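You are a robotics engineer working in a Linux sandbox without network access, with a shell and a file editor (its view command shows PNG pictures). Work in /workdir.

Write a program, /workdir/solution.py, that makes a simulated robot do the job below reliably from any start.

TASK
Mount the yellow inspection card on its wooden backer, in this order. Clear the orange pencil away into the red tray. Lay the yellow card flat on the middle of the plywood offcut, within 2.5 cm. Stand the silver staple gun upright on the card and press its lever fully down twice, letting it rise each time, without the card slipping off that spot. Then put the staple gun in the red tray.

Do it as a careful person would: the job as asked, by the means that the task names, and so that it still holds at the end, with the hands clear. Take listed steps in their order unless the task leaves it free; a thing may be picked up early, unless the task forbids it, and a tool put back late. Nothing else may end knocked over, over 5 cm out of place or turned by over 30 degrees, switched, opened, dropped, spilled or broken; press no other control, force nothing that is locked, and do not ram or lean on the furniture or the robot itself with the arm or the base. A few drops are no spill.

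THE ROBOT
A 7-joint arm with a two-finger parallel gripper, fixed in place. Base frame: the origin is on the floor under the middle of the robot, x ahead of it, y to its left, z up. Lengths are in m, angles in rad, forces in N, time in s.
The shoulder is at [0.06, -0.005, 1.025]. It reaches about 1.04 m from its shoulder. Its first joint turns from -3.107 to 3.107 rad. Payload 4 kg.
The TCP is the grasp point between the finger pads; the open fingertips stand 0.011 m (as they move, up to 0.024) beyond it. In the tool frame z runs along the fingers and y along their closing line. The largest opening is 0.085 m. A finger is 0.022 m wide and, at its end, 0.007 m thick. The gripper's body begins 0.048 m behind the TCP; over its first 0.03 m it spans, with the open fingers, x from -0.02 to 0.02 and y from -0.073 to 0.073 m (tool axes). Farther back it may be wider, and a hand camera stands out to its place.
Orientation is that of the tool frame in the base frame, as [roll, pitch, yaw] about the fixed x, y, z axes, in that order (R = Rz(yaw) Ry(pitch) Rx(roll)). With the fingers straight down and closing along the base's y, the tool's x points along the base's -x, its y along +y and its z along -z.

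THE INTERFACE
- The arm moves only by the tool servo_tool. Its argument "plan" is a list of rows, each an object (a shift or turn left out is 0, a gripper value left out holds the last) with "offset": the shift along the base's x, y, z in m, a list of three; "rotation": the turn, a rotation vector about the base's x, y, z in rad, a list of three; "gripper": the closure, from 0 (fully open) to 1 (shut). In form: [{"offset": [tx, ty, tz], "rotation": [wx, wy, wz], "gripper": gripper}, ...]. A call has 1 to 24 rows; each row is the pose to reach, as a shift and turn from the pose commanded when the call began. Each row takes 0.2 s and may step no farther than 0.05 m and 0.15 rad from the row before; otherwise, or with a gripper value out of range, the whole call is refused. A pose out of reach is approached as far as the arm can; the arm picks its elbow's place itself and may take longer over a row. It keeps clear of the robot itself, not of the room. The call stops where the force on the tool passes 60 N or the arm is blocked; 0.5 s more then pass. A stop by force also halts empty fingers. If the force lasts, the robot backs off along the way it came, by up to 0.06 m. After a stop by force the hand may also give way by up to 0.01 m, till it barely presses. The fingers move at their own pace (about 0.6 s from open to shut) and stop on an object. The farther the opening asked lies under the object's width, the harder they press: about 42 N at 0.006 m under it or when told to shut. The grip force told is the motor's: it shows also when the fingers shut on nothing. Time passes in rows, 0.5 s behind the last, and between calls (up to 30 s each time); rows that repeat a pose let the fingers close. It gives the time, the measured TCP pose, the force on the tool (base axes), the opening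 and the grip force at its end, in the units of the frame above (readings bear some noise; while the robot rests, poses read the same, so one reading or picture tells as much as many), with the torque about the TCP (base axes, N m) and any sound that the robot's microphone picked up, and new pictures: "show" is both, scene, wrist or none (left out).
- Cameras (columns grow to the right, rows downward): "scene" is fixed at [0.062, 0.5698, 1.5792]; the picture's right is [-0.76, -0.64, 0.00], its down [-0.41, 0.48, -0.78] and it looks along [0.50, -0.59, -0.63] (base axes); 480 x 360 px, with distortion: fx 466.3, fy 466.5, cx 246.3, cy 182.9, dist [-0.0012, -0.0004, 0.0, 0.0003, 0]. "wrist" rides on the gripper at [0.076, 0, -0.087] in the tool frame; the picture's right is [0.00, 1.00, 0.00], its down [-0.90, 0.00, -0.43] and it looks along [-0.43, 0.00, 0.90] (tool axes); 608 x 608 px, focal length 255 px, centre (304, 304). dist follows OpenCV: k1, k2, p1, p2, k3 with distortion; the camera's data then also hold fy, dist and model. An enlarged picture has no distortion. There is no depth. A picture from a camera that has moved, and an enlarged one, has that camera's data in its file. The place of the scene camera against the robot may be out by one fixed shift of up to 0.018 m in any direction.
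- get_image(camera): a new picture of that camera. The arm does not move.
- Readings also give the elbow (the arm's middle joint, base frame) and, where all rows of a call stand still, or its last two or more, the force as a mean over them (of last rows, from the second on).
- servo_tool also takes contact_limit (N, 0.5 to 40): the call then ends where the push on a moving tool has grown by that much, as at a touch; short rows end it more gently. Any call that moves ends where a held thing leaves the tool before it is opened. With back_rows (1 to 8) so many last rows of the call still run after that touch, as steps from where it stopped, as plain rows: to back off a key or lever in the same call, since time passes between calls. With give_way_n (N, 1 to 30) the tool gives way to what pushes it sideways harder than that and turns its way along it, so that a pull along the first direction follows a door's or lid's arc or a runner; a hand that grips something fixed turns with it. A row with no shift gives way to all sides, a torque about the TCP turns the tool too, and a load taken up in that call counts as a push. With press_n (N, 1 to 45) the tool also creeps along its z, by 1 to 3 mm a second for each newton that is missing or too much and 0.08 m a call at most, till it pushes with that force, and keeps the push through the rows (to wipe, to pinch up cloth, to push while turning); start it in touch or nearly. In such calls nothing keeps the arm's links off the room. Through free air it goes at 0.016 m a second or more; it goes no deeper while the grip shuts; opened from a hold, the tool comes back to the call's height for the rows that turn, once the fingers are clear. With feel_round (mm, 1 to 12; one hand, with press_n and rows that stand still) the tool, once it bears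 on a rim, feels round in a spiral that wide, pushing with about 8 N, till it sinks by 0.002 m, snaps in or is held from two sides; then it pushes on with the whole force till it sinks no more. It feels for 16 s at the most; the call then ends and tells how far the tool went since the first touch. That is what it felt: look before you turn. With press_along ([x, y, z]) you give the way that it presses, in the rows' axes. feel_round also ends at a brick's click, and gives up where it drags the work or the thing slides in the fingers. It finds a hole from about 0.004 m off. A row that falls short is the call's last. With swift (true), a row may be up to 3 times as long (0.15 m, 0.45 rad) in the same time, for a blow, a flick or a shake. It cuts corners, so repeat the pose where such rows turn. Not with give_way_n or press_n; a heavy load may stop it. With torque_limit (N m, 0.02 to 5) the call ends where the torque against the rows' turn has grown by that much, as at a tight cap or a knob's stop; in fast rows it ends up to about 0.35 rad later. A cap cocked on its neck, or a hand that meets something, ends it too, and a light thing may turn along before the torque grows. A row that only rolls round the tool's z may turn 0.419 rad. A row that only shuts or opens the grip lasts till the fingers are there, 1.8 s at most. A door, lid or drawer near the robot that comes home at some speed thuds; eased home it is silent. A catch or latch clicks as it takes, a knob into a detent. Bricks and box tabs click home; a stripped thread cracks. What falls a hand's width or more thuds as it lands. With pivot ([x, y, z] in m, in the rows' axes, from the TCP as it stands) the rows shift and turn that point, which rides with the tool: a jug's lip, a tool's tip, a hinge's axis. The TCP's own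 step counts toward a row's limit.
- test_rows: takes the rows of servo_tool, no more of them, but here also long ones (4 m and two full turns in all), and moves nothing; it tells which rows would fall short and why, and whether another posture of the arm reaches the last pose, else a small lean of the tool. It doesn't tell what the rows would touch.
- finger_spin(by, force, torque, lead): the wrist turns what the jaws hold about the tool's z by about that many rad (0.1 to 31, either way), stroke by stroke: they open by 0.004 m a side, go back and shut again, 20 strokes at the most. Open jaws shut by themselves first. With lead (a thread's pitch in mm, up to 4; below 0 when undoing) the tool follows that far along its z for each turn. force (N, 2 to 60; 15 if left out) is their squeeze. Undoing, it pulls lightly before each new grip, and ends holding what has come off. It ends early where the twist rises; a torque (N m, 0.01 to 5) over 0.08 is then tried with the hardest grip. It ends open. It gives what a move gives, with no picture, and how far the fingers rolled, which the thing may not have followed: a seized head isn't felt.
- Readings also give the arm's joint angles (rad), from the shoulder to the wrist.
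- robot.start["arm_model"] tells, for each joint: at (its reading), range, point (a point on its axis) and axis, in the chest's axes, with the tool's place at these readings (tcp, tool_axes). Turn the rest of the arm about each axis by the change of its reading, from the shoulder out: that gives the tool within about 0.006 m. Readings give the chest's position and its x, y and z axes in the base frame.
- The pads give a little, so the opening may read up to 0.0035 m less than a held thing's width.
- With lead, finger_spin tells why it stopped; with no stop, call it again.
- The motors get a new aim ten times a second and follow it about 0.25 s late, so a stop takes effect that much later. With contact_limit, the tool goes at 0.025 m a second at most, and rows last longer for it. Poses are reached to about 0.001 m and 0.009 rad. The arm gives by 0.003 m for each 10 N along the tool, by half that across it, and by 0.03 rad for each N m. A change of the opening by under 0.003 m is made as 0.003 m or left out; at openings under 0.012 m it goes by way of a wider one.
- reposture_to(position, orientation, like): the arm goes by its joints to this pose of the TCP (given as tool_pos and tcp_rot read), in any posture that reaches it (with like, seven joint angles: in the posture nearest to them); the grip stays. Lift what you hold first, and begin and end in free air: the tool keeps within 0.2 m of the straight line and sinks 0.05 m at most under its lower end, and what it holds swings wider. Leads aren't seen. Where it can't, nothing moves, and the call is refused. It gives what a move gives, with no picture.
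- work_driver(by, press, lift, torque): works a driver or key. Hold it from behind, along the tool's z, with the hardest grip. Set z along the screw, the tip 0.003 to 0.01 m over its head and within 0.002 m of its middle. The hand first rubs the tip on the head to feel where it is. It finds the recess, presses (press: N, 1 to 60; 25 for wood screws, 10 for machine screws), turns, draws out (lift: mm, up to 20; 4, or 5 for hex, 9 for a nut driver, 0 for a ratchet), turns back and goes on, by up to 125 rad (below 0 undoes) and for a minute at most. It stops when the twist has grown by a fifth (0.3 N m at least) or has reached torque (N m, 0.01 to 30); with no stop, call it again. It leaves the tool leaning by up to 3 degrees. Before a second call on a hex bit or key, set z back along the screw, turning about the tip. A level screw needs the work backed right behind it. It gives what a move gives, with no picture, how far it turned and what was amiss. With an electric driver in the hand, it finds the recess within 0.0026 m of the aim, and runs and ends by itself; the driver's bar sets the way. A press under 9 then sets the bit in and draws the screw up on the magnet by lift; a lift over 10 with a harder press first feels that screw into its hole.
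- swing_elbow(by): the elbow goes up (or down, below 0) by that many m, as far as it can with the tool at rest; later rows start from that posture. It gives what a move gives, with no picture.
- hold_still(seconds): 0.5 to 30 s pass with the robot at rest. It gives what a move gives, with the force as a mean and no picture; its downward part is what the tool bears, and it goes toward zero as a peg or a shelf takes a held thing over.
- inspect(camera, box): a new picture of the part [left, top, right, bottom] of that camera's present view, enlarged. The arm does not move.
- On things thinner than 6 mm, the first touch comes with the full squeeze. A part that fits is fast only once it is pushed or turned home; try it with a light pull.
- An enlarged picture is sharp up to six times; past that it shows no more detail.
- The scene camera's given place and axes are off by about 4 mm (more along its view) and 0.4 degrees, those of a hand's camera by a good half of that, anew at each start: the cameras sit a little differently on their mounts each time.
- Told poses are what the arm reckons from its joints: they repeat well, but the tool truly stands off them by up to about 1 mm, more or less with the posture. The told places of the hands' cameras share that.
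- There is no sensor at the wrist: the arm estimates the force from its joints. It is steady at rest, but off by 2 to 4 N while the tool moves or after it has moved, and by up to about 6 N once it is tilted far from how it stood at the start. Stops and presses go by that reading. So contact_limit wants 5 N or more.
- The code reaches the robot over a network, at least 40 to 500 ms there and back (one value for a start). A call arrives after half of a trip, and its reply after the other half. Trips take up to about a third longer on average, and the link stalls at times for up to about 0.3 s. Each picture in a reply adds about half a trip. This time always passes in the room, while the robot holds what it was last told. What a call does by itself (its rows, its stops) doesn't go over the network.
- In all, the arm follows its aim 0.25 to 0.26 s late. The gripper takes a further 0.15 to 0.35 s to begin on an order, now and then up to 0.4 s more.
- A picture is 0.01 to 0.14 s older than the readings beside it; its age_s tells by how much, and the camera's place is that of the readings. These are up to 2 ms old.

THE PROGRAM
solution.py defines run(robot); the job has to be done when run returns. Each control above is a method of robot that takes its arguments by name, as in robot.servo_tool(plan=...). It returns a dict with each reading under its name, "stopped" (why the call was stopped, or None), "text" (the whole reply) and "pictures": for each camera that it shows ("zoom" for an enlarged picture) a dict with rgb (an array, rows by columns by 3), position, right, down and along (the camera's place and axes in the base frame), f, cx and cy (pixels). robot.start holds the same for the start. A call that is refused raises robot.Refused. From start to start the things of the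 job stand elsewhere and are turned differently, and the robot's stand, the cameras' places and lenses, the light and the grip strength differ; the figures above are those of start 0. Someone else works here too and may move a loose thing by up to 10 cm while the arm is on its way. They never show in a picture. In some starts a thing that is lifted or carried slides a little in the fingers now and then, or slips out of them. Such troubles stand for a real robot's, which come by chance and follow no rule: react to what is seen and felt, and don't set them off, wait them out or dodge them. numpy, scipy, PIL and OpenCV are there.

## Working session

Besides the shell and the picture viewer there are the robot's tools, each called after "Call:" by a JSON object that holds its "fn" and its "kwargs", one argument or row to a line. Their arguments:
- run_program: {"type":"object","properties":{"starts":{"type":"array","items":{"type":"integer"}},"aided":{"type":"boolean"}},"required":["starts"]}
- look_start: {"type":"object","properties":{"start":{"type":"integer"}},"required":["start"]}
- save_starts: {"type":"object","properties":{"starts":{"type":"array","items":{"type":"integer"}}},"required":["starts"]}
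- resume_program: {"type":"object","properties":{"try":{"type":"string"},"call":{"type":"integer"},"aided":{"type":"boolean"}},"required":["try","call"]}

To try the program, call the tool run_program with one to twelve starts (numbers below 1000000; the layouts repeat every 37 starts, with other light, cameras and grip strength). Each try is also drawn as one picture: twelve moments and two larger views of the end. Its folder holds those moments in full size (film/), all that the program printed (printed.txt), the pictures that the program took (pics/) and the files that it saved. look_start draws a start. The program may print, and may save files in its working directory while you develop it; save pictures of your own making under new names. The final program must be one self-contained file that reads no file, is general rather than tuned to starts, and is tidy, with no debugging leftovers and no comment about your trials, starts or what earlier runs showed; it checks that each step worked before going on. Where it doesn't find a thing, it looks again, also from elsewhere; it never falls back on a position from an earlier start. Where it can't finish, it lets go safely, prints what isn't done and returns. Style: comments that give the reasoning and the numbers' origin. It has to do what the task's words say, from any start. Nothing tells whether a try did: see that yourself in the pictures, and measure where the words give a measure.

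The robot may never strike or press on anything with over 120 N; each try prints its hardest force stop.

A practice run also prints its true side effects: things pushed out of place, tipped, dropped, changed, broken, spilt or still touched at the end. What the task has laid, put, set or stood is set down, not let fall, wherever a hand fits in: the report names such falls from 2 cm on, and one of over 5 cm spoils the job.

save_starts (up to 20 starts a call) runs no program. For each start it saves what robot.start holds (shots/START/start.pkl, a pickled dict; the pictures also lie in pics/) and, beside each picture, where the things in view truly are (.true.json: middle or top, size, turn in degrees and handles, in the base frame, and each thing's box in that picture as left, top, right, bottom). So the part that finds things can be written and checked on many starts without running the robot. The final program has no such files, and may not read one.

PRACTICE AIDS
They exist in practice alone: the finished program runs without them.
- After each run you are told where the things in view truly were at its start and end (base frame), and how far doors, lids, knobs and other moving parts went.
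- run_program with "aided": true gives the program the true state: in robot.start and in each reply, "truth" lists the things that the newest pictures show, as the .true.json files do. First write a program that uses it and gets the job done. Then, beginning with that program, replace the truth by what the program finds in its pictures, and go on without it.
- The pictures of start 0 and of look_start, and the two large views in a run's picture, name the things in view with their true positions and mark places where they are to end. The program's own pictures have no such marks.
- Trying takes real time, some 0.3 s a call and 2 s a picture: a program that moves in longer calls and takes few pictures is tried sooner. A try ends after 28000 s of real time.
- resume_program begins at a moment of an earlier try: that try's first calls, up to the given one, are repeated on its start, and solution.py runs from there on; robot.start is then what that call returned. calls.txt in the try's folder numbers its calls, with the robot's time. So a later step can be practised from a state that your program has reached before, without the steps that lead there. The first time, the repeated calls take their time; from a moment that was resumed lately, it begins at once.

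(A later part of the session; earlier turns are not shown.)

```bash
cd /workdir && cat src/e_job.py
```

```text
# ------------------------------------------------------------------ the job

Option = namedtuple("Option", "cost gap poses extra", defaults=[None])


class Setback(Exception):
    """One attempt went wrong; the step looks again and starts over."""


def best_of(options, what):
    """The cheapest option. The outline of clutter errs on the large side, by 1 cm or so."""
    usable = [option for option in options if option.gap > -0.012]
    if not usable:
        raise Setback(f"no room to {what}")
    return min(usable, key=lambda option: option.cost)


def carried(pose, old, new):
    """The tool pose that has a thing at new, if this pose holds it at old."""
    return Pose(new.to_base(old.to_local(pose.p)), about(UP, new.yaw - old.yaw) @ pose.R)


def in_hand(pose, points):
    return (points - pose.p) @ pose.R


def with_load(opening, load):
    return np.vstack([hand_balls(opening), np.c_[load, np.zeros(len(load))]])


GUN_POINTS = np.vstack([
    outline(GUN, 0.03), outline(GUN, 0.03) + [0, 0, 0.07], grid([-0.08, -0.02], [-0.025, 0.025], [0]),
    grid([0.09], [-0.015, 0.015], [0.1]), grid([-0.085], [-0.015, 0.015], [0.143])])


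class Job:
    TRIES = 6

    def __init__(self, robot):
        self.arm = Arm(robot)
        self.room = Room()
        self.planner = Planner(self.arm, self.room)
        self.eyes = Eyes(robot, self.room)
        self.things = self.room.things
        self.presses = 0

    # -------------------------------------------------------------- moving and looking

    def go(self, poses, step=0.025):
        if not self.arm.follow(poses, step):
            raise Setback(f"the arm was stopped ({self.arm.stopped})")

    def travel(self, goal, load=None, skip=()):
        """Go to a pose in free air by the best route that the planner finds."""
        arm = self.arm
        if np.linalg.norm(goal.p - arm.pose.p) < 0.002 and arm.pose.angle_to(goal) < 0.02:
            return
        if np.abs(arm.posture(arm.pose) - arm.joints).max() > 0.6:
            arm.reposture(arm.pose)
        rating, poses = self.planner.route(goal, arm.opening, load, skip)
        if rating.gap < -0.012:
            raise Setback("no free way")
        self.go(poses)

    def hover_over(self, name, plan):
        """Go to the first pose of plan(place) till the thing is seen to be still there."""
        for _ in range(4):
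            before = self.things[name]
            self.travel(plan(before).poses[0])
            if not self.eyes.look(name):
                self.locate(name)
            elif flat_distance(before, self.things[name]) < 0.012 \
                    and abs(wrapped(before.yaw - self.things[name].yaw)) < 0.15:
                return plan(self.things[name])
        raise Setback(f"the {name} does not stay put")

    def viewpoint(self, target, load=None, skip=()):
        """A free pose from which the camera sees target clear of the fingers."""
        balls = hand_balls(self.arm.opening) if load is None else with_load(self.arm.opening, load)
        gauge = self.room.gauge(skip)
        outward = np.arctan2(*(target - self.arm.shoulder)[1::-1])
        options = []
        for side in np.arange(12) * np.pi / 6:
            for slant in (0.0, 0.3, 0.6):
                for distance in (0.30, 0.25, 0.36):
                    R = about(heading(outward - np.pi / 2), slant) @ downward(outward + side)
                    pose = Pose(target - distance * R[:, 2] - R @ CAMERA, R)
                    cost, gap = self.planner.rate([pose], balls, gauge)
                    cost += 2 * self.planner.effort(pose) + 0.7 * slant + abs(distance - 0.3)
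                    options.append(Option(cost, gap, [pose]))
        return best_of(options, "look").poses[0]

    def locate(self, *names):
        """Look at things from close above the first; search for any that is not there."""
        for attempt in range(3):
            self.travel(self.viewpoint(self.things[names[0]].point))
            before = self.things[names[0]]
            if self.eyes.look(*names):
                if flat_distance(before, self.things[names[0]]) < 0.05:
                    return self.things[names[0]]
            else:
                self.survey()
        raise Setback(f"the {' or '.join(names)} cannot be seen")

    def survey(self):
        """Look over the bench from three places near the robot, high above everything."""
        arm = self.arm
        self.eyes.forget()
        azimuths = sorted((-0.6, 0.0, 0.6), key=lambda a: a * -np.sign(arm.pose.p[1]))
        for azimuth in azimuths:
            pose = Pose(arm.shoulder + 0.37 * heading(azimuth) + 0.19 * UP, downward(azimuth, -0.35))
            if self.room.edge is None:
                arm.reposture(pose)
            else:
                self.travel(pose)
            self.eyes.snap()
        self.eyes.search()

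    def back_off(self):
        """After a setback: let go of anything, and rise till the fingers are free."""
        arm = self.arm
        arm.servo([[0, 0, 0]])
        arm.grip(min(OPEN, max(arm.opening + 0.03, 0.05)))
        back = -arm.pose.R[:, 2]
        arm.follow([arm.pose.moved(0.05 * back + 0.04 * UP)], 0.015)
        arm.grip(OPEN)

    def repeat(self, done, attempt, what):
        """Attempt a step till it is seen to be done."""
        for count in range(self.TRIES + 1):
            try:
                if done():
                    return
                if count < self.TRIES:
                    attempt()
            except Setback as setback:
                print(f"{what}: {setback}; looking again")
                self.back_off()
        raise GiveUp(what)

    def set_down(self, pose, load_gap=0.012):
        """Lower what is held till it is felt to rest, at pose or near it."""
        self.go([pose.raised(load_gap)], 0.012)
        if not self.arm.feel(pose.raised(-0.012)):
            raise Setback("nothing was felt underneath")

    # -------------------------------------------------------------- the pencil

    def in_tray(self, name, size):
        """Whether the thing lies on the tray's floor, both ends inside its walls."""
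        place, tray = self.things[name], self.things["tray"]
        ends = tray.to_local(place.to_base([[-size[0] / 2, 0, 0], [size[0] / 2, 0, 0]]))
        return bool((np.abs(ends[:, :2]) < np.array(TRAY[:2]) / 2).all())

    def pencil_cleared(self):
        self.locate("pencil")
        return self.in_tray("pencil", PENCIL)

    def plan_pencil_grip(self, pencil):
        gauge = self.room.gauge(("pencil", "plywood", "card", "bench"))
        options = []
        for along in (-0.008, 0.02, -0.035):    # the sharpened end is the lighter one
            for turn in (0, np.pi):
                grip = Pose(pencil.to_base([along, 0, fingertip(0.045)]), downward(pencil.yaw + turn))
                poses = [grip.raised(0.11), grip]
                cost, gap = self.planner.rate(poses, hand_balls(0.045), gauge)
                cost += self.planner.effort(poses[0]) + 5 * abs(along + 0.008)
                options.append(Option(cost, gap, poses))
        return best_of(options, "take the pencil")

    def plan_pencil_drop(self, grip, pencil, load):
        """Along one long wall of the tray, which leaves the middle to the gun."""
        tray = self.things["tray"]
        gauge = self.room.gauge(("pencil", "bench", "tray's inside"))
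        options = []
        for along, across, turn in grid([0, -0.015, 0.015], [-0.04, 0.04, -0.033, 0.033], [0, np.pi]):
            down = carried(grip, pencil, tray.shifted(along, across, TRAY_FLOOR[2], turn))
            poses = [down.raised(TRAY[2] + 0.025), down]
            cost, gap = self.planner.rate(poses, with_load(0.03, load), gauge)
            cost += self.planner.effort(down) + 10 * (0.04 - abs(across))
            options.append(Option(cost, gap, poses))
        return best_of(options, "put the pencil in the tray")

    def move_pencil(self):
        arm = self.arm
        self.locate("tray")
        hover, grip = self.hover_over("pencil", self.plan_pencil_grip).poses
        pencil = self.things["pencil"]
        # The fingertips find what the pencil lies on, then leave room for the
        # 2.5 mm that they stretch while shutting.
        arm.follow([hover], opening=0.045)
        self.go([grip.raised(0.02)])
        if not arm.feel(grip.raised(-0.012)) or arm.pose.p[2] > grip.p[2] + 0.006:
            raise Setback("the fingers did not come down beside the pencil")
        self.eyes.felt("pencil", arm.pose.p[2] - fingertip(0.045))
        pencil = self.things["pencil"]
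        arm.servo([0.0035 * UP])
        arm.grip(0.0)
        grip = arm.pose
        self.go([grip.raised(0.025)], 0.01)
        self.check_grip(0.008, 0.02)
        load = in_hand(grip, pencil.to_base(outline(PENCIL)))
        for _ in range(3):
            tray = self.things["tray"]
            self.travel(self.plan_pencil_drop(grip, pencil, load).poses[0], load, ("pencil",))
            self.check_grip(0.008, 0.02)
            self.eyes.look("tray")
            if flat_distance(tray, self.things["tray"]) < 0.01:
                break
        hover, down = self.plan_pencil_drop(grip, pencil, load).poses
        self.go([hover])
        self.set_down(down)
        arm.servo([0.001 * UP])
        arm.grip(0.03)
        self.things["pencil"] = self.placed(grip, pencil)
        self.go([hover.raised(0.01)])
        arm.grip(OPEN)

    def check_grip(self, least, most):
        if not least < self.arm.opening < most:
            raise Setback(f"the jaws are {self.arm.opening * 1000:.0f} mm apart: nothing is held")

    def placed(self, grip, old):
        """Where a thing is now that was at old when it was taken with the pose grip."""
        now = self.arm.pose
        turn = Rotation.from_matrix(now.R @ grip.R.T).as_rotvec()[2]
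        return Place(*(now.p + about(UP, turn) @ (old.point - grip.p)), old.yaw + turn)

    # -------------------------------------------------------------- the card

    EDGE_MARGIN = 0.014   # the card's middle stays this far behind the edge, so it can't tip

    def card_offset(self):
        return flat_distance(self.things["card"], self.things["plywood"])

    def card_on_plywood(self):
        card, plywood = self.things["card"], self.things["plywood"]
        along, across, _ = np.abs(plywood.to_local(card.point))
        return along < PLYWOOD[0] / 2 and across < PLYWOOD[1] / 2

    def card_laid(self):
        self.locate("card")
        if self.card_offset() < 0.2:
            self.locate("plywood", "card")
        return self.card_offset() < 0.008

    def plan_card_grip(self, card):
        """Level fingers round the part of the card that stands out over the edge.

        The arm only reaches there with the hand at a slant to the edge. The tips go
        in till their inner corner is 5 mm from the bench.
        """
        room = self.room
        gauge = room.gauge(("card", "bench"))
        corners = card.to_base(outline(CARD, 0.005))
        options = []
        for slant in np.radians([0, 15, 30, 38, 45, 52, 58, -15, -30, -38, -45, -52, -58]):
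            direction = room.edge.yaw + np.pi + slant
            ahead, left = heading(direction), heading(direction + np.pi / 2)
            for aside in (0, -0.012, 0.012, -0.024, 0.024):
                line = card.point + aside * left
                back = (room.inside_edge(line) + 0.005 + 0.011 * abs(np.sin(slant))) / np.cos(slant)
                tip = line - back * ahead
                behind, beside = (tip - corners) @ ahead, np.abs((corners - tip) @ left)
                hold = np.sort(behind[(behind > 0) & (beside < 0.011)])
                if len(hold) < 3:
                    continue
                # No deeper than the 37 mm pads, and clear of the knuckles behind them.
                spare = max(0, hold[0] - 0.026, behind[beside < 0.025].max() - 0.048)
                depth = hold[0] - spare
                if depth < 0.01:
                    continue
                # 2 mm high: better to lift the card than to bend it over the edge.
                point = tip - (spare + fingertip(0)) * ahead + (CARD[2] / 2 + 0.002) * UP
                for roll in (-1, 1):
                    grip = Pose(point, sideways(direction, 0, roll))
                    before = grip.moved(-0.035 * ahead + 0.035 * heading(room.edge.yaw))
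                    poses = [before.raised(0.05), before, grip.moved(-0.035 * ahead), grip]
                    cost, gap = self.planner.rate(poses, hand_balls(0.03, fingers=False), gauge)
                    cost += 8 * abs(aside) + 40 * max(0.024 - depth, 0)
                    options.append(Option(cost, gap - 0.014, poses))
        return best_of(options, "take the card")

    def plan_card_spot(self, card):
        """Where on the edge the card can be slid to and best be taken from."""
        room = self.room
        gauge = room.gauge(("card", "bench"))
        out = (room.inside_edge(card.point) - self.EDGE_MARGIN) * heading(room.edge.yaw)
        options = []
        for shift in (0, -0.02, 0.02, -0.05, 0.05, -0.09, 0.09, -0.14, 0.14):
            slide = out + shift * heading(room.edge.yaw + np.pi / 2)
            spot = Place(*(card.point + slide), card.yaw)
            swept = card.to_base(outline(CARD)) + np.linspace(0.2, 1, 6)[:, None, None] * slide
            try:
                cost = self.plan_card_grip(spot).cost + self.plan_drag(card, spot).cost
            except Setback:
                continue
            gap = gauge(swept + 0.004 * UP).min()
            options.append(Option(cost + 4 * abs(shift) + 60 * max(0.012 - gap, 0), gap, [], spot))
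        return best_of(options, "slide the card to the edge").extra

    def plan_drag(self, card, goal):
        """Shut fingertips on the card, on a part that stays supported, and the way to go."""
        room = self.room
        gauge = room.gauge(("card", "plywood", "bench"))
        slide = (goal.point - card.point) * [1, 1, 0]
        on_plywood = card.z > room.top + PLYWOOD[2] / 2
        options = []
        for along, across in grid([0, -0.03, 0.03], [0, -0.015, 0.015, -0.03, 0.03]):
            point = card.to_base([along, across, CARD[2] + fingertip(0)])
            if on_plywood:
                local = np.abs(self.things["plywood"].to_local([point, point + slide]))[:, :2]
                support = (np.array(PLYWOOD[:2]) / 2 - local).min()
            else:
                support = room.inside_edge(np.array([point, point + slide])).min()
            if support < 0.012:
                continue
            for side in np.arange(4) * np.pi / 2:
                press = Pose(point, downward(room.edge.yaw + side))
                poses = [press.raised(0.10), press, press.moved(slide), press.moved(slide + 0.10 * UP)]
                cost, gap = self.planner.rate(poses, hand_balls(0), gauge)
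                cost += (self.planner.effort(press) + 3 * np.hypot(along, across)
                         + 20 * max(0.025 - support, 0))
                options.append(Option(cost, gap, poses))
        return best_of(options, "slide the card")

    def drag_card(self, goal_for):
        """Press on the card and slide it to goal_for(card); then look where it got."""
        arm = self.arm
        hover, press, end, _ = self.hover_over(
            "card", lambda card: self.plan_drag(card, goal_for(card))).poses
        arm.follow([hover], opening=0.0)
        self.go([press.raised(0.015)])
        if not arm.feel(press.raised(-0.012)) or arm.pose.p[2] > press.p[2] + 0.007:
            raise Setback("the fingers did not come down on the card")
        self.eyes.felt("card", arm.pose.p[2] - fingertip(0) - CARD[2])
        # The rubber tips grip better than wood does, so 6 N on the card is enough.
        arm.servo(np.zeros((3, 3)), press_n=6)
        slide = (end.p - arm.pose.p) * [1, 1, 0]
        count = int(np.clip(np.linalg.norm(slide) / 0.005, 1, 21))
        arm.servo([slide * min(i / count, 1) for i in range(1, count + 3)], press_n=6)
        card = self.things["card"]
        self.things["card"] = Place(*(card.point + (arm.pose.p - press.p) * [1, 1, 0]), card.yaw)
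        arm.servo([0.004 * i * UP for i in range(1, 6)])
        self.go([arm.pose.raised(0.08)])
        arm.grip(OPEN)

    def plan_card_lay(self, load, roll):
        """Lay the held card's far side on the plywood, lower it, and slip out from under it.

        The knuckles need the hand to dip by 25 degrees. Once the jaws are open the
        card's near side rides on the lower pad; at 45 degrees that is steep enough
        to slide out from under it rather than drag it along.
        """
        plywood = self.things["plywood"]
        gauge = self.room.gauge(("card", "plywood"))
        centre, tip = load.mean(0), fingertip(0)
        reach = load[:, 2].max() - tip
        length = np.linalg.svd(load - centre)[2][0]
        first, second, jaws = np.radians(25), np.radians(45), 0.03
        options = []
        for direction in plywood.yaw + np.radians(np.arange(0, 360, 7.5)):
            ahead = heading(direction)
            level, low, steep = (sideways(direction, dip, roll) for dip in (0, first, second))
            far = plywood.point + PLYWOOD[2] * UP - level @ centre + (tip + reach) * ahead
            point = far + (CARD[2] / 2 + 0.002) * UP - reach * low[:, 2]
            point[2] = max(point[2], far[2] + 0.023)
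            touch = Pose(point - tip * low[:, 2], low)
            lower_tip = np.array([0, -roll * jaws / 2, fingertip(jaws)])
            rest = touch.p + low @ lower_tip - 0.008 * ahead
            rest[2] = far[2] + 0.0075
            lowered = Pose(rest - steep @ lower_tip, steep)
            out = lowered.moved(-0.045 * ahead)
            poses = [touch.raised(0.03), touch, lowered, out, out.raised(0.06)]
            cost, gap = self.planner.rate(poses, hand_balls(jaws, fingers=False), gauge)
            skew = abs(wrapped(np.arctan2(*(level @ length)[1::-1]) - plywood.yaw, np.pi))
            options.append(Option(cost + 1.5 * skew, gap, poses, skew))
        return best_of(options, "lay the card")

    def move_card(self):
        arm, room = self.arm, self.room
        if self.card_on_plywood():
            self.drag_card(lambda card: self.things["plywood"])
            return
        self.locate("plywood")
        self.locate("card")
        spot = self.plan_card_spot(self.things["card"])
        for _ in range(4):
            self.eyes.measure_edge()
            card = self.things["card"]
            if abs(room.inside_edge(card.point) - self.EDGE_MARGIN) < 0.004 \
                    and flat_distance(card, spot) < 0.015:
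                break
            self.drag_card(self.plan_card_spot)
            self.locate("card")
            spot = self.plan_card_spot(self.things["card"])
        card = self.things["card"]
        poses = self.plan_card_grip(card).poses
        self.travel(poses[0])
        arm.grip(0.03)
        self.go(poses[1:3])
        if arm.feel(poses[3], 0.004):
            raise Setback("the fingers met something at the edge")
        self.go([poses[3]])
        arm.grip(0.0)
        grip = arm.pose
        load = in_hand(grip, card.to_base(outline(CARD) + CARD[2] / 2 * UP)) * [1, 0, 1]
        roll = np.sign(grip.R[2, 1])
        self.go([grip.raised(0.045)], 0.01)
        self.eyes.snap()
        poses = self.plan_card_lay(load, roll).poses
        self.travel(poses[0], load, ("card",))
        self.eyes.snap()
        self.go([poses[1]], 0.006)
        self.eyes.snap()
        arm.grip(0.03)
        self.go([poses[2]], 0.004)
        self.eyes.snap()
        self.go([poses[3]], 0.005)
        self.go([poses[4]])
        self.things["card"] = self.things["plywood"].shifted(up=PLYWOOD[2])
        arm.grip(OPEN)

    # -------------------------------------------------------------- the staple gun

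    GUN_SETBACK = 0.018   # the gun stands this far back, which brings its nose onto the card

    def gun_entries(self, gun, lean, side):
        """Ways in to a grip on the gun's top bar, astride the lever, over its middle.

        The lever slopes down to the nose, so the hand may lean and come from that side.
        """
        R = about(heading(gun.yaw + np.pi / 2), lean) @ downward(gun.yaw + side)
        grip = Pose(gun.to_base([0.01, 0, 0.075]) - 0.013 * R[:, 2], R)
        nose = heading(gun.yaw)
        return [[grip.raised(0.095), grip],
                [grip.moved(0.045 * nose + 0.085 * UP), grip],
                [grip.moved(0.10 * nose + 0.07 * UP), grip.moved(0.03 * nose + 0.005 * UP), grip]]

    def rate_entry(self, gun, lean, side, skip):
        gauge = self.room.gauge(("gun", "bench", "card", "plywood") + skip)
        options = []
        for i, poses in enumerate(self.gun_entries(gun, lean, side)):
            cost, gap = self.planner.rate(poses, hand_balls(0.07), gauge)
            options.append(Option(cost + 0.1 * i, gap, poses))
        return min(options, key=lambda option: option.cost)

    def spots_on_card(self):
        """Along the plywood, either way round, so that the whole sole is backed."""
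        card, plywood = self.things["card"], self.things["plywood"]
        for turn in (0, np.pi):
            middle = Place(card.x, card.y, plywood.z + PLYWOOD[2] + CARD[2], plywood.yaw + turn)
            yield 0.0, middle.shifted(-self.GUN_SETBACK)

    def spots_in_tray(self):
        """Upright along the tray, beside the pencil."""
        tray = self.things["tray"]
        pencil = self.things["pencil"].to_base(outline(PENCIL, 0.02))
        for along, across, turn in grid([0, -0.012, 0.012], np.linspace(-0.04, 0.04, 9), [0, np.pi]):
            spot = tray.shifted(along, across, TRAY_FLOOR[2], turn)
            gap = np.abs(spot.to_local(pencil)[:, 1]).min() - 0.025
            yield 100 * max(0.018 - gap, 0) + 12 * abs(along) + 4 * abs(across), spot

    def plan_gun_drop(self, lean, side, spots, rise):
        gauge = self.room.gauge(("gun", "bench", "card", "plywood", "pencil", "tray's inside"))
        options = []
        for cost, spot in sorted(spots(), key=lambda item: item[0])[:24]:
            leave = self.rate_entry(spot, lean, side, ("tray's inside",))
            down = leave.poses[-1]
            load = in_hand(down, spot.to_base(GUN_POINTS))
            lower = self.planner.rate([down.raised(rise), down], with_load(0.035, load), gauge)
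            cost += leave.cost + lower.cost
            options.append(Option(cost, min(leave.gap, lower.gap), leave.poses, spot))
        return options

    def plan_gun_grip(self, gun, spots, rise):
        """The grip that suits both where the gun stands and where it has to go."""
        options = []
        for lean, side in grid([0.1, 0.25, 0.4], [0, np.pi]):
            take = self.rate_entry(gun, lean, side, ("tray's inside",))
            for drop in self.plan_gun_drop(lean, side, spots, rise):
                turn = np.abs(self.arm.posture(take.poses[-1]) - self.arm.posture(drop.poses[-1]))[6]
                cost = take.cost + drop.cost + 0.25 * turn + self.planner.effort(take.poses[0])
                options.append(Option(cost + 0.5 * abs(lean - 0.2), min(take.gap, drop.gap),
                                      take.poses, (lean, side)))
        return best_of(options, "move the staple gun")

    def move_gun(self, target, spots, rise):
        """Take the gun to one of spots(), which depend on the place of the thing target."""
        arm = self.arm
        option = self.hover_over("gun", lambda gun: self.plan_gun_grip(gun, spots, rise))
        gun = self.things["gun"]
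        arm.follow(option.poses[:1], opening=0.07)
        for pose in option.poses[1:]:
            if arm.feel(pose, 0.005):
                raise Setback("the fingers met something on the way to the gun")
        arm.grip(0.0)
        self.check_grip(0.02, 0.05)
        grip = arm.pose
        load = in_hand(grip, gun.to_base(GUN_POINTS))
        self.go([grip.raised(0.02)], 0.006)

        def plan():
            return best_of([drop._replace(cost=drop.cost + 5 * self.planner.effort(drop.poses[-1]))
                            for drop in self.plan_gun_drop(*option.extra, spots, rise)],
                           "set the gun down")
        for _ in range(3):
            before = self.things[target]
            self.travel(plan().poses[-1].raised(rise), load, ("gun",))
            self.check_grip(0.02, 0.05)
            self.eyes.look(target)
            if flat_distance(before, self.things[target]) < 0.01:
                break
        drop = plan()
        self.go([drop.poses[-1].raised(rise)])
        self.set_down(drop.poses[-1])
        arm.grip(0.07)
        self.things["gun"] = drop.extra
        self.go(drop.poses[::-1][1:], 0.015)
        arm.grip(OPEN)

    def gun_on_card(self):
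        self.locate("gun")
        gun, card, plywood = (self.things[name] for name in ("gun", "card", "plywood"))
        along, across, _ = gun.to_local(card.point)
        return (abs(along - self.GUN_SETBACK) < 0.012 and abs(across) < 0.015
                and abs(wrapped(gun.yaw - plywood.yaw, np.pi)) < 0.2)

    def plan_press(self, gun):
        """Shut fingertips on the lever, 35 mm behind the gun's middle.

        Farther back the push would fall behind the card and lift the nose.
        """
        gauge = self.room.gauge(("gun",))
        top = np.interp(-0.035 - 0.011, *np.transpose([LEVER_REAR, LEVER_FRONT]))
        options = []
        for side in (0, np.pi):
            touch = Pose(gun.to_base([-0.035, 0, top + fingertip(0)]), downward(gun.yaw + side))
            poses = [touch.raised(0.04), touch, touch.raised(-0.035)]
            cost, gap = self.planner.rate(poses, hand_balls(0), gauge)
            options.append(Option(cost + self.planner.effort(touch) + 0.1 * side, gap, poses))
        return best_of(options, "press the lever")

    def press_lever(self):
        """Push the lever to its stop and let it up again."""
        arm = self.arm
        hover, touch, _ = self.hover_over("gun", self.plan_press).poses
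        gun = self.things["gun"]
        arm.follow([hover], opening=0.0)
        self.go([touch.raised(0.012)])
        if not arm.feel(touch.raised(-0.012)):
            raise Setback("the lever is not up where it was seen")
        first = arm.pose.p[2]
        # The fingers follow the lever's arc, 4 mm backwards over its 33 mm stroke.
        # The arm gives way under the load, so it takes more than 33 mm of rows.
        stroke = -UP - 0.07 * heading(gun.yaw)
        arm.servo([0.005 * i * stroke for i in range(1, 7)])
        for _ in range(12):
            height, push = arm.pose.p[2], arm.force[2]
            arm.servo([0.002 * stroke, 0.004 * stroke])
            log("press", first - arm.pose.p[2], arm.force, arm.text.count("heard"))
            at_stop = height - arm.pose.p[2] < 0.0007 and arm.force[2] > push + 2
            if at_stop or arm.stopped or arm.force[2] > 48:
                break
        depth = first - arm.pose.p[2]
        arm.servo([0.008 * i * -stroke for i in range(1, 11)])
        self.go([hover])
        arm.grip(OPEN)
        if not at_stop or depth < 0.028:
            raise Setback("the lever did not reach its stop")
        self.presses += 1

    def staple(self):
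        if self.gun_on_card():
            self.press_lever()
        else:
            self.move_gun("card", self.spots_on_card, 0.02)

    def gun_put_away(self):
        self.locate("gun")
        return self.in_tray("gun", GUN)

    def put_gun_away(self):
        self.locate("tray", "pencil")
        self.move_gun("tray", self.spots_in_tray, TRAY[2] + 0.015)

    def run(self):
        self.survey()
        self.repeat(self.pencil_cleared, self.move_pencil, "putting the pencil in the tray")
        self.repeat(self.card_laid, self.move_card, "laying the card on the plywood")
        self.repeat(lambda: self.presses >= 2, self.staple, "stapling the card")
        self.repeat(self.gun_put_away, self.put_gun_away, "putting the staple gun in the tray")


def run(robot):
    job = Job(robot)
    try:
        job.run()
    except GiveUp as reason:
        print(f"Not done: {reason}, nor what follows it.")
    else:
        print("Done.")
```

```bash
cd /workdir && cat runs/006_start13/printed.txt | cut -c1-260 | head -150
```

```text
    reposture True [ 0.02  0.28 -0.61  1.14  0.16  1.77  2.57] -> [ 0.58 -0.1  -0.01  1.48 -0.01  1.42  0.01]
    snap 1 survey  w 0.0853 {'card': ([0.649, -0.136, 0.881], 0.0, 0)}
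    reposture True [ 0.58 -0.1  -0.01  1.48 -0.01  1.42  0.01] -> [ 0.04 -0.1   0.05  1.48  0.    1.42  0.  ]
    snap 2 survey  w 0.0853 {'card': ([0.649, -0.136, 0.881], 0.0, 0)}
    reposture True [ 0.04 -0.1   0.05  1.48  0.    1.42  0.  ] -> [-0.58 -0.1   0.02  1.48 -0.    1.42  0.  ]
    snap 3 survey  w 0.0853 {'card': ([0.649, -0.136, 0.881], 0.0, 0)}
    route [ 0.3443 -0.0245  1.111 ] cost 0.3128 gap 0.0945 n 12 cpu 0.0
    snap 4 pencil_cleared/locate/look ('pencil',) w 0.0853 {'pencil': ([0.42, -0.031, 0.902], -90.0, 0)}
    route [0.5467 0.1876 1.093 ] cost 0.3933 gap 0.0645 n 16 cpu 0.0
    snap 5 move_pencil/locate/look ('tray',) w 0.0853 {'tray': ([0.59, 0.25, 0.91], 0.0, 0)}
    route [ 0.42  -0.023  1.03 ] cost 0.3539 gap 0.0442 n 16 cpu 0.0
    snap 6 move_pencil/hover_over/look ('pencil',) w 0.0853 {'pencil': ([0.42, -0.031, 0.902], -90.0, 0)}
    t 34.9 [ 0.4197 -0.0232  0.9202] F [-0.5  0.4  0.9] w 0.0452 stopped in row 13: the force on the tool changed by as much as was ask []
    felt pencil 0.0002
    route [0.5823 0.2829 0.994 ] cost 0.8259 gap 0.0234 n 23 cpu 0.3
    snap 7 repeat/move_pencil/look ('tray',) w 0.0139 {'tray': ([0.59, 0.25, 0.91], 0.0, 0)}
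    t 53.3 [0.5823 0.2165 0.9089] F [ 0.1 -0.3  1. ] w 0.0139 stopped in row 10: the force on the tool changed by as much as was ask []
    reposture True [ 0.03  0.79 -0.86  1.04  0.56  1.53  2.41] -> [ 0.37  0.66 -0.05  1.06  0.04  1.43  2.73]
    route [0.6188 0.1464 1.0978] cost 0.2246 gap 0.0242 n 12 cpu 0.1
    snap 8 pencil_cleared/locate/look ('pencil',) w 0.0853 {'pencil': ([0.59, 0.217, 0.888], 0.0, 0)}
    route [ 0.5972 -0.1916  1.093 ] cost 0.4386 gap 0.0265 n 20 cpu 0.0
    snap 9 card_laid/locate/look ('card',) w 0.0853 {'card': ([0.649, -0.136, 0.881], 0.0, 0)}
    route [ 0.416  -0.0949  1.093 ] cost 0.3051 gap 0.1303 n 12 cpu 0.0
    snap 10 move_card/locate/look ('plywood',) w 0.0853 {'plywood': ([0.42, -0.019, 0.889], -112.0, 0)}
    route [ 0.5972 -0.1916  1.093 ] cost 0.3054 gap 0.1304 n 12 cpu 0.0
    snap 11 move_card/locate/look ('card',) w 0.0853 {'card': ([0.649, -0.136, 0.881], 0.0, 0)}
    route [ 0.649  -0.121   1.0072] cost 0.223 gap 0.0407 n 8 cpu 0.0
    snap 12 drag_card/hover_over/look ('card',) w 0.0853 {'card': ([0.649, -0.136, 0.881], 0.0, 0)}
    t 95.2 [ 0.649  -0.1206  0.9073] F [0.6 0.  0.8] w 0.0 stopped in row 11: the force on the tool changed by as much as was ask []
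    felt card 0.0001
    route [ 0.5774 -0.1623  1.093 ] cost 0.2154 gap 0.0712 n 8 cpu 0.0
    snap 13 move_card/locate/look ('card',) w 0.0853 {'card': ([0.65, -0.186, 0.881], 0.0, 0)}
    reposture True [-0.    0.61  0.68  0.94 -0.38  1.7   0.24] -> [-0.3   0.58  0.01  0.91 -0.01  1.66  0.01]
    route [ 0.5923 -0.2948  0.9335] cost 0.3086 gap 0.0426 n 12 cpu 0.0
    snap 14 repeat/move_card  w 0.0029 {'card': ([0.65, -0.186, 0.927], 0.0, 0)}
    route [0.3969 0.0205 0.9913] cost 22.7154 gap -1.0 n 23 cpu 0.9
laying the card on the plywood: no free way; looking again
    route [ 0.5775 -0.1631  1.093 ] cost 0.2651 gap 0.0432 n 12 cpu 0.0
    t 141.8 [ 0.5781 -0.1636  1.0924] F [-0.2  0.3 -1.1] w 0.0853  ['heard: thud']
    snap 15 card_laid/locate/look ('card',) w 0.0853 {'card': ([0.604, -0.457, 0.001], -22.0, 0)}
laying the card on the plywood: no room to look; looking again
laying the card on the plywood: no room to look; looking again
    t 153.9 [ 0.5773 -0.1626  1.1908] F [-1.1 -0.2 -0.5] w 0.0853  ['out of reach, approached as far as the arm can: row 1 (row 1: joint 6 at its end (1 is at the shoulder); short by 0.007 m and 0.0 rad)']
    reposture False [-0.3   0.68 -0.    0.4   0.01  2.06 -0.  ] -> [-0.3   0.68 -0.    0.4   0.01  2.06 -0.  ]
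laying the card on the plywood: no room to look; looking again
    t 160.0 [ 0.5759 -0.1633  1.1934] F [-0.6  0.4 -0.9] w 0.0853  ['out of reach, approached as far as the arm can: row 1 (row 1: joint 6 at its end (1 is at the shoulder); short by 0.012 m and 0.0 rad)']
    reposture False [-0.3   0.67 -0.    0.42  0.01  2.05 -0.  ] -> [-0.3   0.67 -0.    0.42  0.01  2.05 -0.  ]
laying the card on the plywood: no room to look; looking again
    t 166.0 [ 0.5749 -0.1628  1.1964] F [ 0.3 -0.1 -0.6] w 0.0853  ['out of reach, approached as far as the arm can: row 1 (row 1: joint 6 at its end (1 is at the shoulder); short by 0.012 m and 0.0 rad)']
    reposture False [-0.3   0.67 -0.    0.4   0.01  2.06 -0.  ] -> [-0.3   0.67 -0.    0.4   0.01  2.06 -0.  ]
laying the card on the plywood: no room to look; looking again
    t 172.1 [ 0.5743 -0.1624  1.1989] F [-0.2  0.4  0.1] w 0.0853  ['out of reach, approached as far as the arm can: row 1 (row 1: joint 6 at its end (1 is at the shoulder); short by 0.012 m and 0.0 rad)']
    reposture False [-0.3   0.66 -0.    0.41  0.01  2.05 -0.  ] -> [-0.3   0.66 -0.    0.41  0.01  2.05 -0.  ]
laying the card on the plywood: no room to look; looking again
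    t 178.1 [ 0.5736 -0.162   1.2018] F [ 0.2 -0.1 -1.9] w 0.0853  ['out of reach, approached as far as the arm can: row 1 (row 1: joint 6 at its end (1 is at the shoulder); short by 0.012 m and 0.0 rad)']
    reposture False [-0.3   0.66 -0.    0.39  0.01  2.06 -0.  ] -> [-0.3   0.66 -0.    0.39  0.01  2.06 -0.  ]
Not done: laying the card on the plywood, nor what follows it.
```

View /workdir/runs/006_start13/film.png

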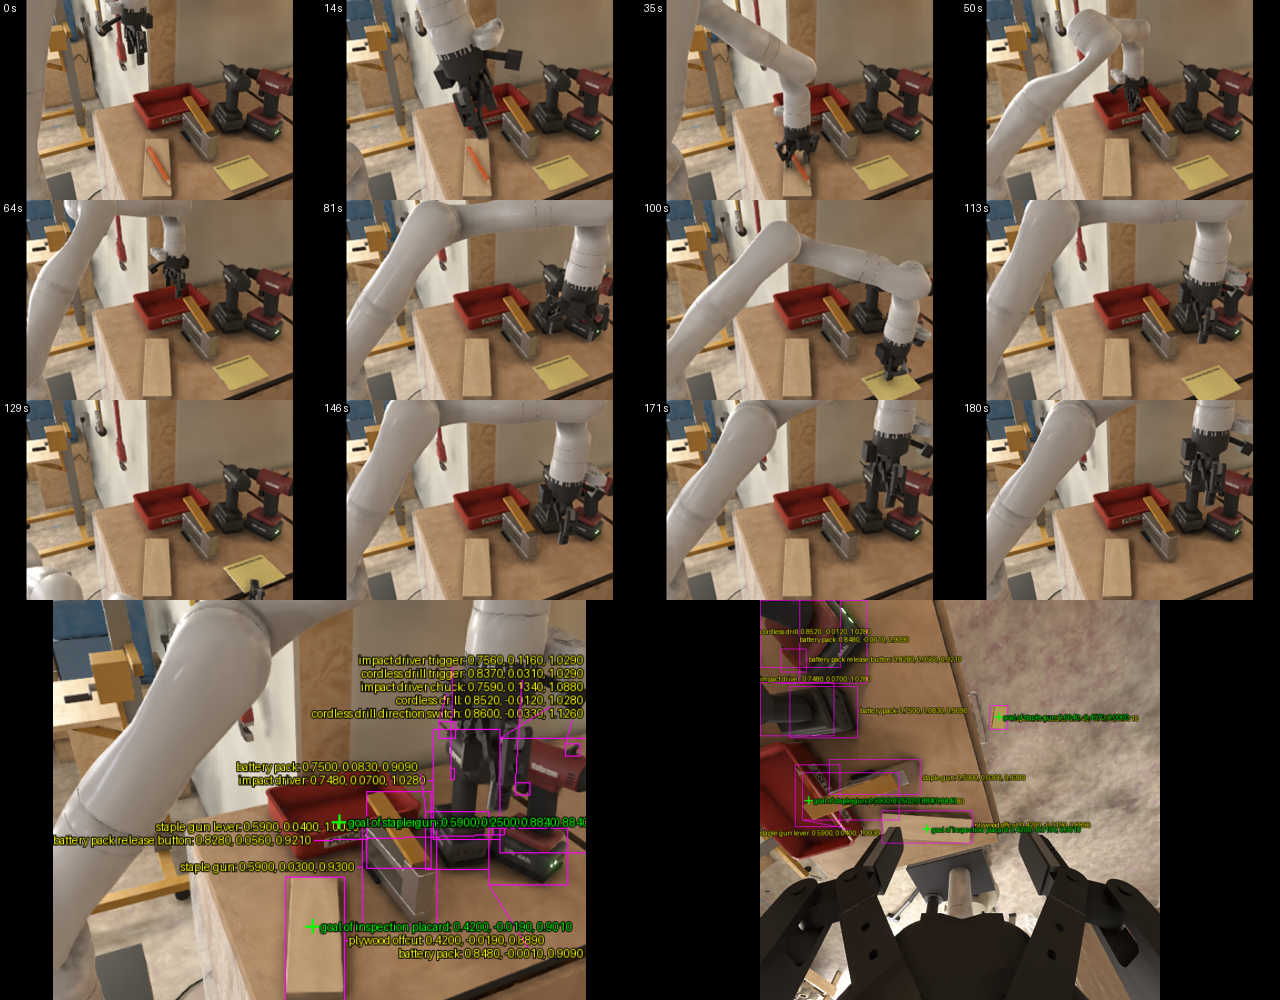

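```bash
cd /workdir && cat dev/show.py dev/meas.py dev/summ2.py && python3 dev/summ2.py | head -50; ls runs/006_start13; nproc; free -g
```

```text
import sys,pickle,cv2,numpy as np
out=sys.argv[1]; cols=int(sys.argv[2]); ims=[]
for f in sys.argv[3:]:
    if f.endswith('.pkl'): im=pickle.load(open(f,'rb'))['pic']['rgb'][:,:,::-1].copy()
    else: im=cv2.imread(f)
    s=608/max(im.shape[:2]); im=cv2.resize(im,None,fx=s,fy=s,interpolation=cv2.INTER_AREA)
    c=np.zeros((608,608,3),np.uint8); c[:im.shape[0],:im.shape[1]]=im[:608,:608]
    cv2.putText(c,f.split('/')[-1],(5,20),0,0.6,(0,255,0),2); ims.append(c)
while len(ims)%cols: ims.append(ims[0]*0)
cv2.imwrite(out,np.vstack([np.hstack(ims[i:i+cols]) for i in range(0,len(ims),cols)]))
exec(open('dev/base.py').read())
np.set_printoptions(precision=4,suppress=True,linewidth=150)
def L(f): return pickle.load(open(f,'rb'))['pic']
def ray(pic,u,v): return np.array(pic['position']),unit(pic['along']+pic['right']*(u-pic['cx'])/pic['f']+pic['down']*(v-pic['cy'])/pic.get('fy',pic['f']))
def hit(pic,u,v,ax,val):
    o,d=ray(pic,u,v); return o+d*(val-o[ax])/d[ax]
def tri(rays):
    A=sum(np.eye(3)-np.outer(d,d) for o,d in rays); b=sum((np.eye(3)-np.outer(d,d))@o for o,d in rays); p=np.linalg.solve(A,b)
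    return p,[round(float(np.linalg.norm(np.cross(p-o,d))),4) for o,d in rays]
def ingun(r,c,yaw):
    R=Rot.from_euler('z',-yaw,degrees=True).as_matrix(); return R@(r[0]-c),R@r[1]
import json,pickle,numpy as np
for s in range(37):
    d=pickle.load(open(f'shots/{s}/start.pkl','rb'))
    T={}
    for c in ['wrist','scene']:
        for t in json.load(open(f'shots/{s}/pics/000_{c}.true.json'))['things']: T[t['name']]=t
    def f(n):
        t=T.get(n)
        if t is None: return '-'
        c=t.get('centre',t.get('top'))
        return f"{c[0]:.3f},{c[1]:.3f},{t.get('yaw')}"
    print(s,'tcp',np.round(d['tool_pos'],2),'| pen',f('carpenter pencil'),'| ply',f('plywood offcut'),'| card',f('inspection placard'),'| gun',f('staple gun'),'| tray',f('punch list tray'),'| imp',f('impact driver'), {tuple(T[n]['size']) for n in T if n in('plywood offcut','inspection placard','staple gun','carpenter pencil')}=={(0.18,0.014,0.008),(0.14,0.1,0.003),(0.243,0.08,0.018),(0.18,0.05,0.1)}, T['inspection placard']['foot_top_z'] if 'inspection placard' in T else None)
0 tcp [ 0.33 -0.19  1.21] | pen 0.470,-0.031,-90.0 | ply 0.470,-0.019,-112.0 | card 0.681,-0.124,0.0 | gun 0.641,0.060,-118.0 | tray 0.656,0.279,-3.0 | imp - True [0.88, 0.883]
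1 tcp [ 0.36 -0.12  1.18] | pen 0.469,0.080,180.0 | ply 0.481,0.080,158.0 | card 0.336,-0.408,-90.0 | gun 0.363,-0.104,-33.0 | tray 0.797,-0.071,96.0 | imp 0.570,-0.248,-10.0 True [0.88, 0.883]
2 tcp [ 0.36 -0.11  1.18] | pen 0.420,0.019,-90.0 | ply 0.420,0.031,-112.0 | card 0.605,-0.083,0.0 | gun 0.590,0.080,-90.0 | tray 0.497,0.301,-3.0 | imp - True [0.88, 0.883]
3 tcp [0.37 0.09 1.18] | pen 0.420,-0.031,-90.0 | ply 0.420,-0.019,-112.0 | card 0.659,-0.142,0.0 | gun 0.628,0.005,66.0 | tray 0.504,0.240,7.0 | imp 0.748,0.070,80.0 True [0.88, 0.883]
4 tcp [0.38 0.26 1.18] | pen 0.420,-0.081,-90.0 | ply 0.420,-0.069,-112.0 | card 0.674,-0.182,0.0 | gun 0.627,-0.088,179.0 | tray 0.559,0.240,8.0 | imp - True [0.88, 0.883]
5 tcp [ 0.36 -0.12  1.21] | pen 0.420,-0.031,-90.0 | ply 0.420,-0.019,-112.0 | card 0.651,-0.150,0.0 | gun 0.640,0.065,83.0 | tray 0.479,0.289,7.0 | imp - True [0.88, 0.883]
6 tcp [0.36 0.12 1.18] | pen 0.420,-0.081,-90.0 | ply 0.420,-0.069,-112.0 | card 0.705,-0.185,0.0 | gun 0.590,-0.020,-90.0 | tray 0.653,0.217,-6.0 | imp 0.748,0.020,80.0 True [0.88, 0.883]
7 tcp [0.38 0.02 1.18] | pen 0.420,0.019,-90.0 | ply 0.420,0.031,-112.0 | card 0.787,-0.112,0.0 | gun 0.581,-0.064,-102.0 | tray 0.455,0.315,-149.0 | imp 0.748,0.120,80.0 True [0.88, 0.883]
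8 tcp [ 0.28 -0.25  1.21] | pen 0.420,-0.031,-90.0 | ply 0.420,-0.019,-112.0 | card 0.643,-0.164,0.0 | gun 0.633,0.037,92.0 | tray 0.466,0.281,-7.0 | imp - True [0.88, 0.883]
9 tcp [0.36 0.1  1.22] | pen 0.420,0.019,-90.0 | ply 0.420,0.031,-112.0 | card 0.891,-0.112,0.0 | gun 0.599,0.117,-44.0 | tray 0.590,0.300,0.0 | imp 0.748,0.120,80.0 True [0.88, 0.883]
10 tcp [0.38 0.26 1.18] | pen 0.470,-0.031,-90.0 | ply 0.470,-0.019,-112.0 | card 0.722,-0.156,0.0 | gun 0.630,0.056,67.0 | tray 0.594,0.274,-2.0 | imp - True [0.88, 0.883]
11 tcp [0.36 0.12 1.18] | pen 0.420,-0.031,-90.0 | ply 0.420,-0.019,-112.0 | card 0.729,-0.147,0.0 | gun 0.612,-0.079,-81.0 | tray 0.517,0.296,175.0 | imp 0.748,0.070,80.0 True [0.88, 0.883]
12 tcp [0.37 0.08 1.18] | pen 0.420,0.019,-90.0 | ply 0.420,0.031,-112.0 | card 0.785,-0.104,0.0 | gun 0.576,-0.007,108.0 | tray 0.634,0.326,1.0 | imp 0.748,0.120,80.0 True [0.88, 0.883]
13 tcp [0.43 0.17 1.18] | pen 0.420,-0.031,-90.0 | ply 0.420,-0.019,-112.0 | card 0.649,-0.136,0.0 | gun 0.590,0.030,-90.0 | tray 0.590,0.250,0.0 | imp 0.748,0.070,80.0 True [0.88, 0.883]
14 tcp [ 0.37 -0.06  1.18] | pen 0.420,0.019,-90.0 | ply 0.420,0.031,-112.0 | card 0.619,-0.102,0.0 | gun 0.585,0.060,74.0 | tray 0.721,0.343,-174.0 | imp 0.748,0.120,80.0 True [0.88, 0.883]
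15 tcp [0.41 0.21 1.2 ] | pen 0.420,-0.031,-90.0 | ply 0.420,-0.019,-112.0 | card 0.658,-0.152,0.0 | gun 0.603,-0.002,63.0 | tray 0.612,0.284,175.0 | imp 0.748,0.070,80.0 True [0.88, 0.883]
16 tcp [0.42 0.18 1.18] | pen 0.420,-0.031,-90.0 | ply 0.420,-0.019,-112.0 | card 0.678,-0.147,0.0 | gun 0.625,0.055,119.0 | tray 0.590,0.250,0.0 | imp 0.748,0.070,80.0 True [0.88, 0.883]
17 tcp [0.37 0.08 1.22] | pen 0.470,0.019,-90.0 | ply 0.470,0.031,-112.0 | card 0.754,-0.098,0.0 | gun 0.620,0.126,-88.0 | tray 0.481,0.336,1.0 | imp - True [0.88, 0.883]
18 tcp [0.36 0.11 1.18] | pen 0.420,-0.031,-90.0 | ply 0.420,-0.019,-112.0 | card 0.749,-0.149,0.0 | gun 0.600,-0.055,67.0 | tray 0.487,0.282,-175.0 | imp 0.748,0.070,80.0 True [0.88, 0.883]
19 tcp [ 0.35 -0.14  1.18] | pen 0.470,-0.081,-90.0 | ply 0.470,-0.069,-112.0 | card 0.770,-0.187,0.0 | gun 0.657,-0.036,-87.0 | tray 0.640,0.200,0.0 | imp - True [0.88, 0.883]
20 tcp [ 0.35 -0.13  1.18] | pen 0.470,-0.031,-90.0 | ply 0.470,-0.019,-112.0 | card 0.817,-0.155,0.0 | gun 0.626,-0.017,-86.0 | tray 0.535,0.268,168.0 | imp - True [0.88, 0.883]
21 tcp [ 0.36 -0.11  1.18] | pen 0.469,0.080,180.0 | ply 0.481,0.080,158.0 | card 0.361,-0.384,-90.0 | gun 0.530,-0.090,180.0 | tray 0.750,-0.090,-90.0 | imp 0.570,-0.248,-10.0 True [0.88, 0.883]
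22 tcp [ 0.3  -0.23  1.18] | pen 0.420,-0.031,-90.0 | ply 0.420,-0.019,-112.0 | card 0.736,-0.136,0.0 | gun 0.592,0.011,88.0 | tray 0.581,0.273,-174.0 | imp - True [0.88, 0.883]
23 tcp [ 0.36 -0.09  1.2 ] | pen 0.470,-0.081,-90.0 | ply 0.470,-0.069,-112.0 | card 0.810,-0.196,0.0 | gun 0.621,-0.038,103.0 | tray 0.709,0.241,179.0 | imp - True [0.88, 0.883]
24 tcp [0.38 0.26 1.18] | pen 0.470,-0.031,-90.0 | ply 0.470,-0.019,-112.0 | card 0.781,-0.145,0.0 | gun 0.613,-0.002,-81.0 | tray 0.574,0.237,0.0 | imp - True [0.88, 0.883]
25 tcp [ 0.35 -0.28  1.18] | pen 0.420,-0.031,-90.0 | ply 0.420,-0.019,-112.0 | card 0.707,-0.083,0.0 | gun 0.590,0.030,-90.0 | tray 0.592,0.280,-15.0 | imp - True [0.88, 0.883]
26 tcp [0.38 0.01 1.18] | pen 0.420,0.019,-90.0 | ply 0.420,0.031,-112.0 | card 0.775,-0.107,0.0 | gun 0.590,0.080,-90.0 | tray 0.513,0.306,-175.0 | imp 0.748,0.120,80.0 True [0.88, 0.883]
27 tcp [ 0.38 -0.    1.18] | pen 0.470,-0.081,-90.0 | ply 0.470,-0.069,-112.0 | card 0.639,-0.196,0.0 | gun 0.640,-0.020,-90.0 | tray 0.576,0.193,180.0 | imp 0.798,0.020,80.0 True [0.88, 0.883]
28 tcp [0.37 0.28 1.18] | pen 0.420,-0.031,-90.0 | ply 0.420,-0.019,-112.0 | card 0.818,-0.138,0.0 | gun 0.579,-0.124,-94.0 | tray 0.513,0.258,-165.0 | imp - True [0.88, 0.883]
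29 tcp [0.3  0.23 1.25] | pen 0.420,-0.031,-90.0 | ply 0.420,-0.019,-112.0 | card 0.820,-0.162,0.0 | gun 0.603,-0.073,-95.0 | tray 0.712,0.278,-3.0 | imp - True [0.88, 0.883]
30 tcp [0.38 0.02 1.18] | pen 0.420,-0.031,-90.0 | ply 0.420,-0.019,-112.0 | card 0.733,-0.142,0.0 | gun 0.394,0.170,179.0 | tray 0.674,0.279,7.0 | imp 0.748,0.070,80.0 True [0.88, 0.883]
31 tcp [0.37 0.05 1.18] | pen 0.420,-0.081,-90.0 | ply 0.420,-0.069,-112.0 | card 0.660,-0.190,0.0 | gun 0.632,-0.008,111.0 | tray 0.657,0.218,6.0 | imp 0.748,0.020,80.0 True [0.88, 0.883]
32 tcp [0.38 0.24 1.18] | pen 0.420,-0.031,-90.0 | ply 0.420,-0.019,-112.0 | card 0.713,-0.145,0.0 | gun 0.571,-0.016,72.0 | tray 0.590,0.250,0.0 | imp 0.748,0.070,80.0 True [0.88, 0.883]
33 tcp [0.28 0.25 1.26] | pen 0.420,0.019,-90.0 | ply 0.420,0.031,-112.0 | card 0.667,-0.106,0.0 | gun 0.629,0.087,73.0 | tray 0.590,0.300,0.0 | imp - True [0.88, 0.883]
34 tcp [ 0.37 -0.06  1.18] | pen 0.420,-0.031,-90.0 | ply 0.420,-0.019,-112.0 | card 0.773,-0.143,0.0 | gun 0.641,-0.060,1.0 | tray 0.590,0.250,0.0 | imp 0.748,0.070,80.0 True [0.88, 0.883]
35 tcp [ 0.3  -0.22  1.24] | pen 0.420,-0.081,-90.0 | ply 0.420,-0.069,-112.0 | card 0.684,-0.196,0.0 | gun 0.590,-0.027,-71.0 | tray 0.570,0.226,-12.0 | imp - True [0.88, 0.883]
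36 tcp [0.38 0.01 1.18] | pen 0.420,-0.081,-90.0 | ply 0.420,-0.069,-112.0 | card 0.635,-0.194,0.0 | gun 0.617,-0.039,-120.0 | tray 0.791,0.217,175.0 | imp 0.748,0.020,80.0 True [0.88, 0.883]
calls.txt
film
film.png
pics
printed.txt
solution.py
v001.pkl
v002.pkl
v003.pkl
v004.pkl
v005.pkl
v006.pkl
v007.pkl
v008.pkl
v009.pkl
v010.pkl
v011.pkl
v012.pkl
v013.pkl
v014.pkl
v015.pkl
2
               total        used        free      shared  buff/cache   available
Mem:               3           0           3           0           0           3
Swap:              0           0           0
```

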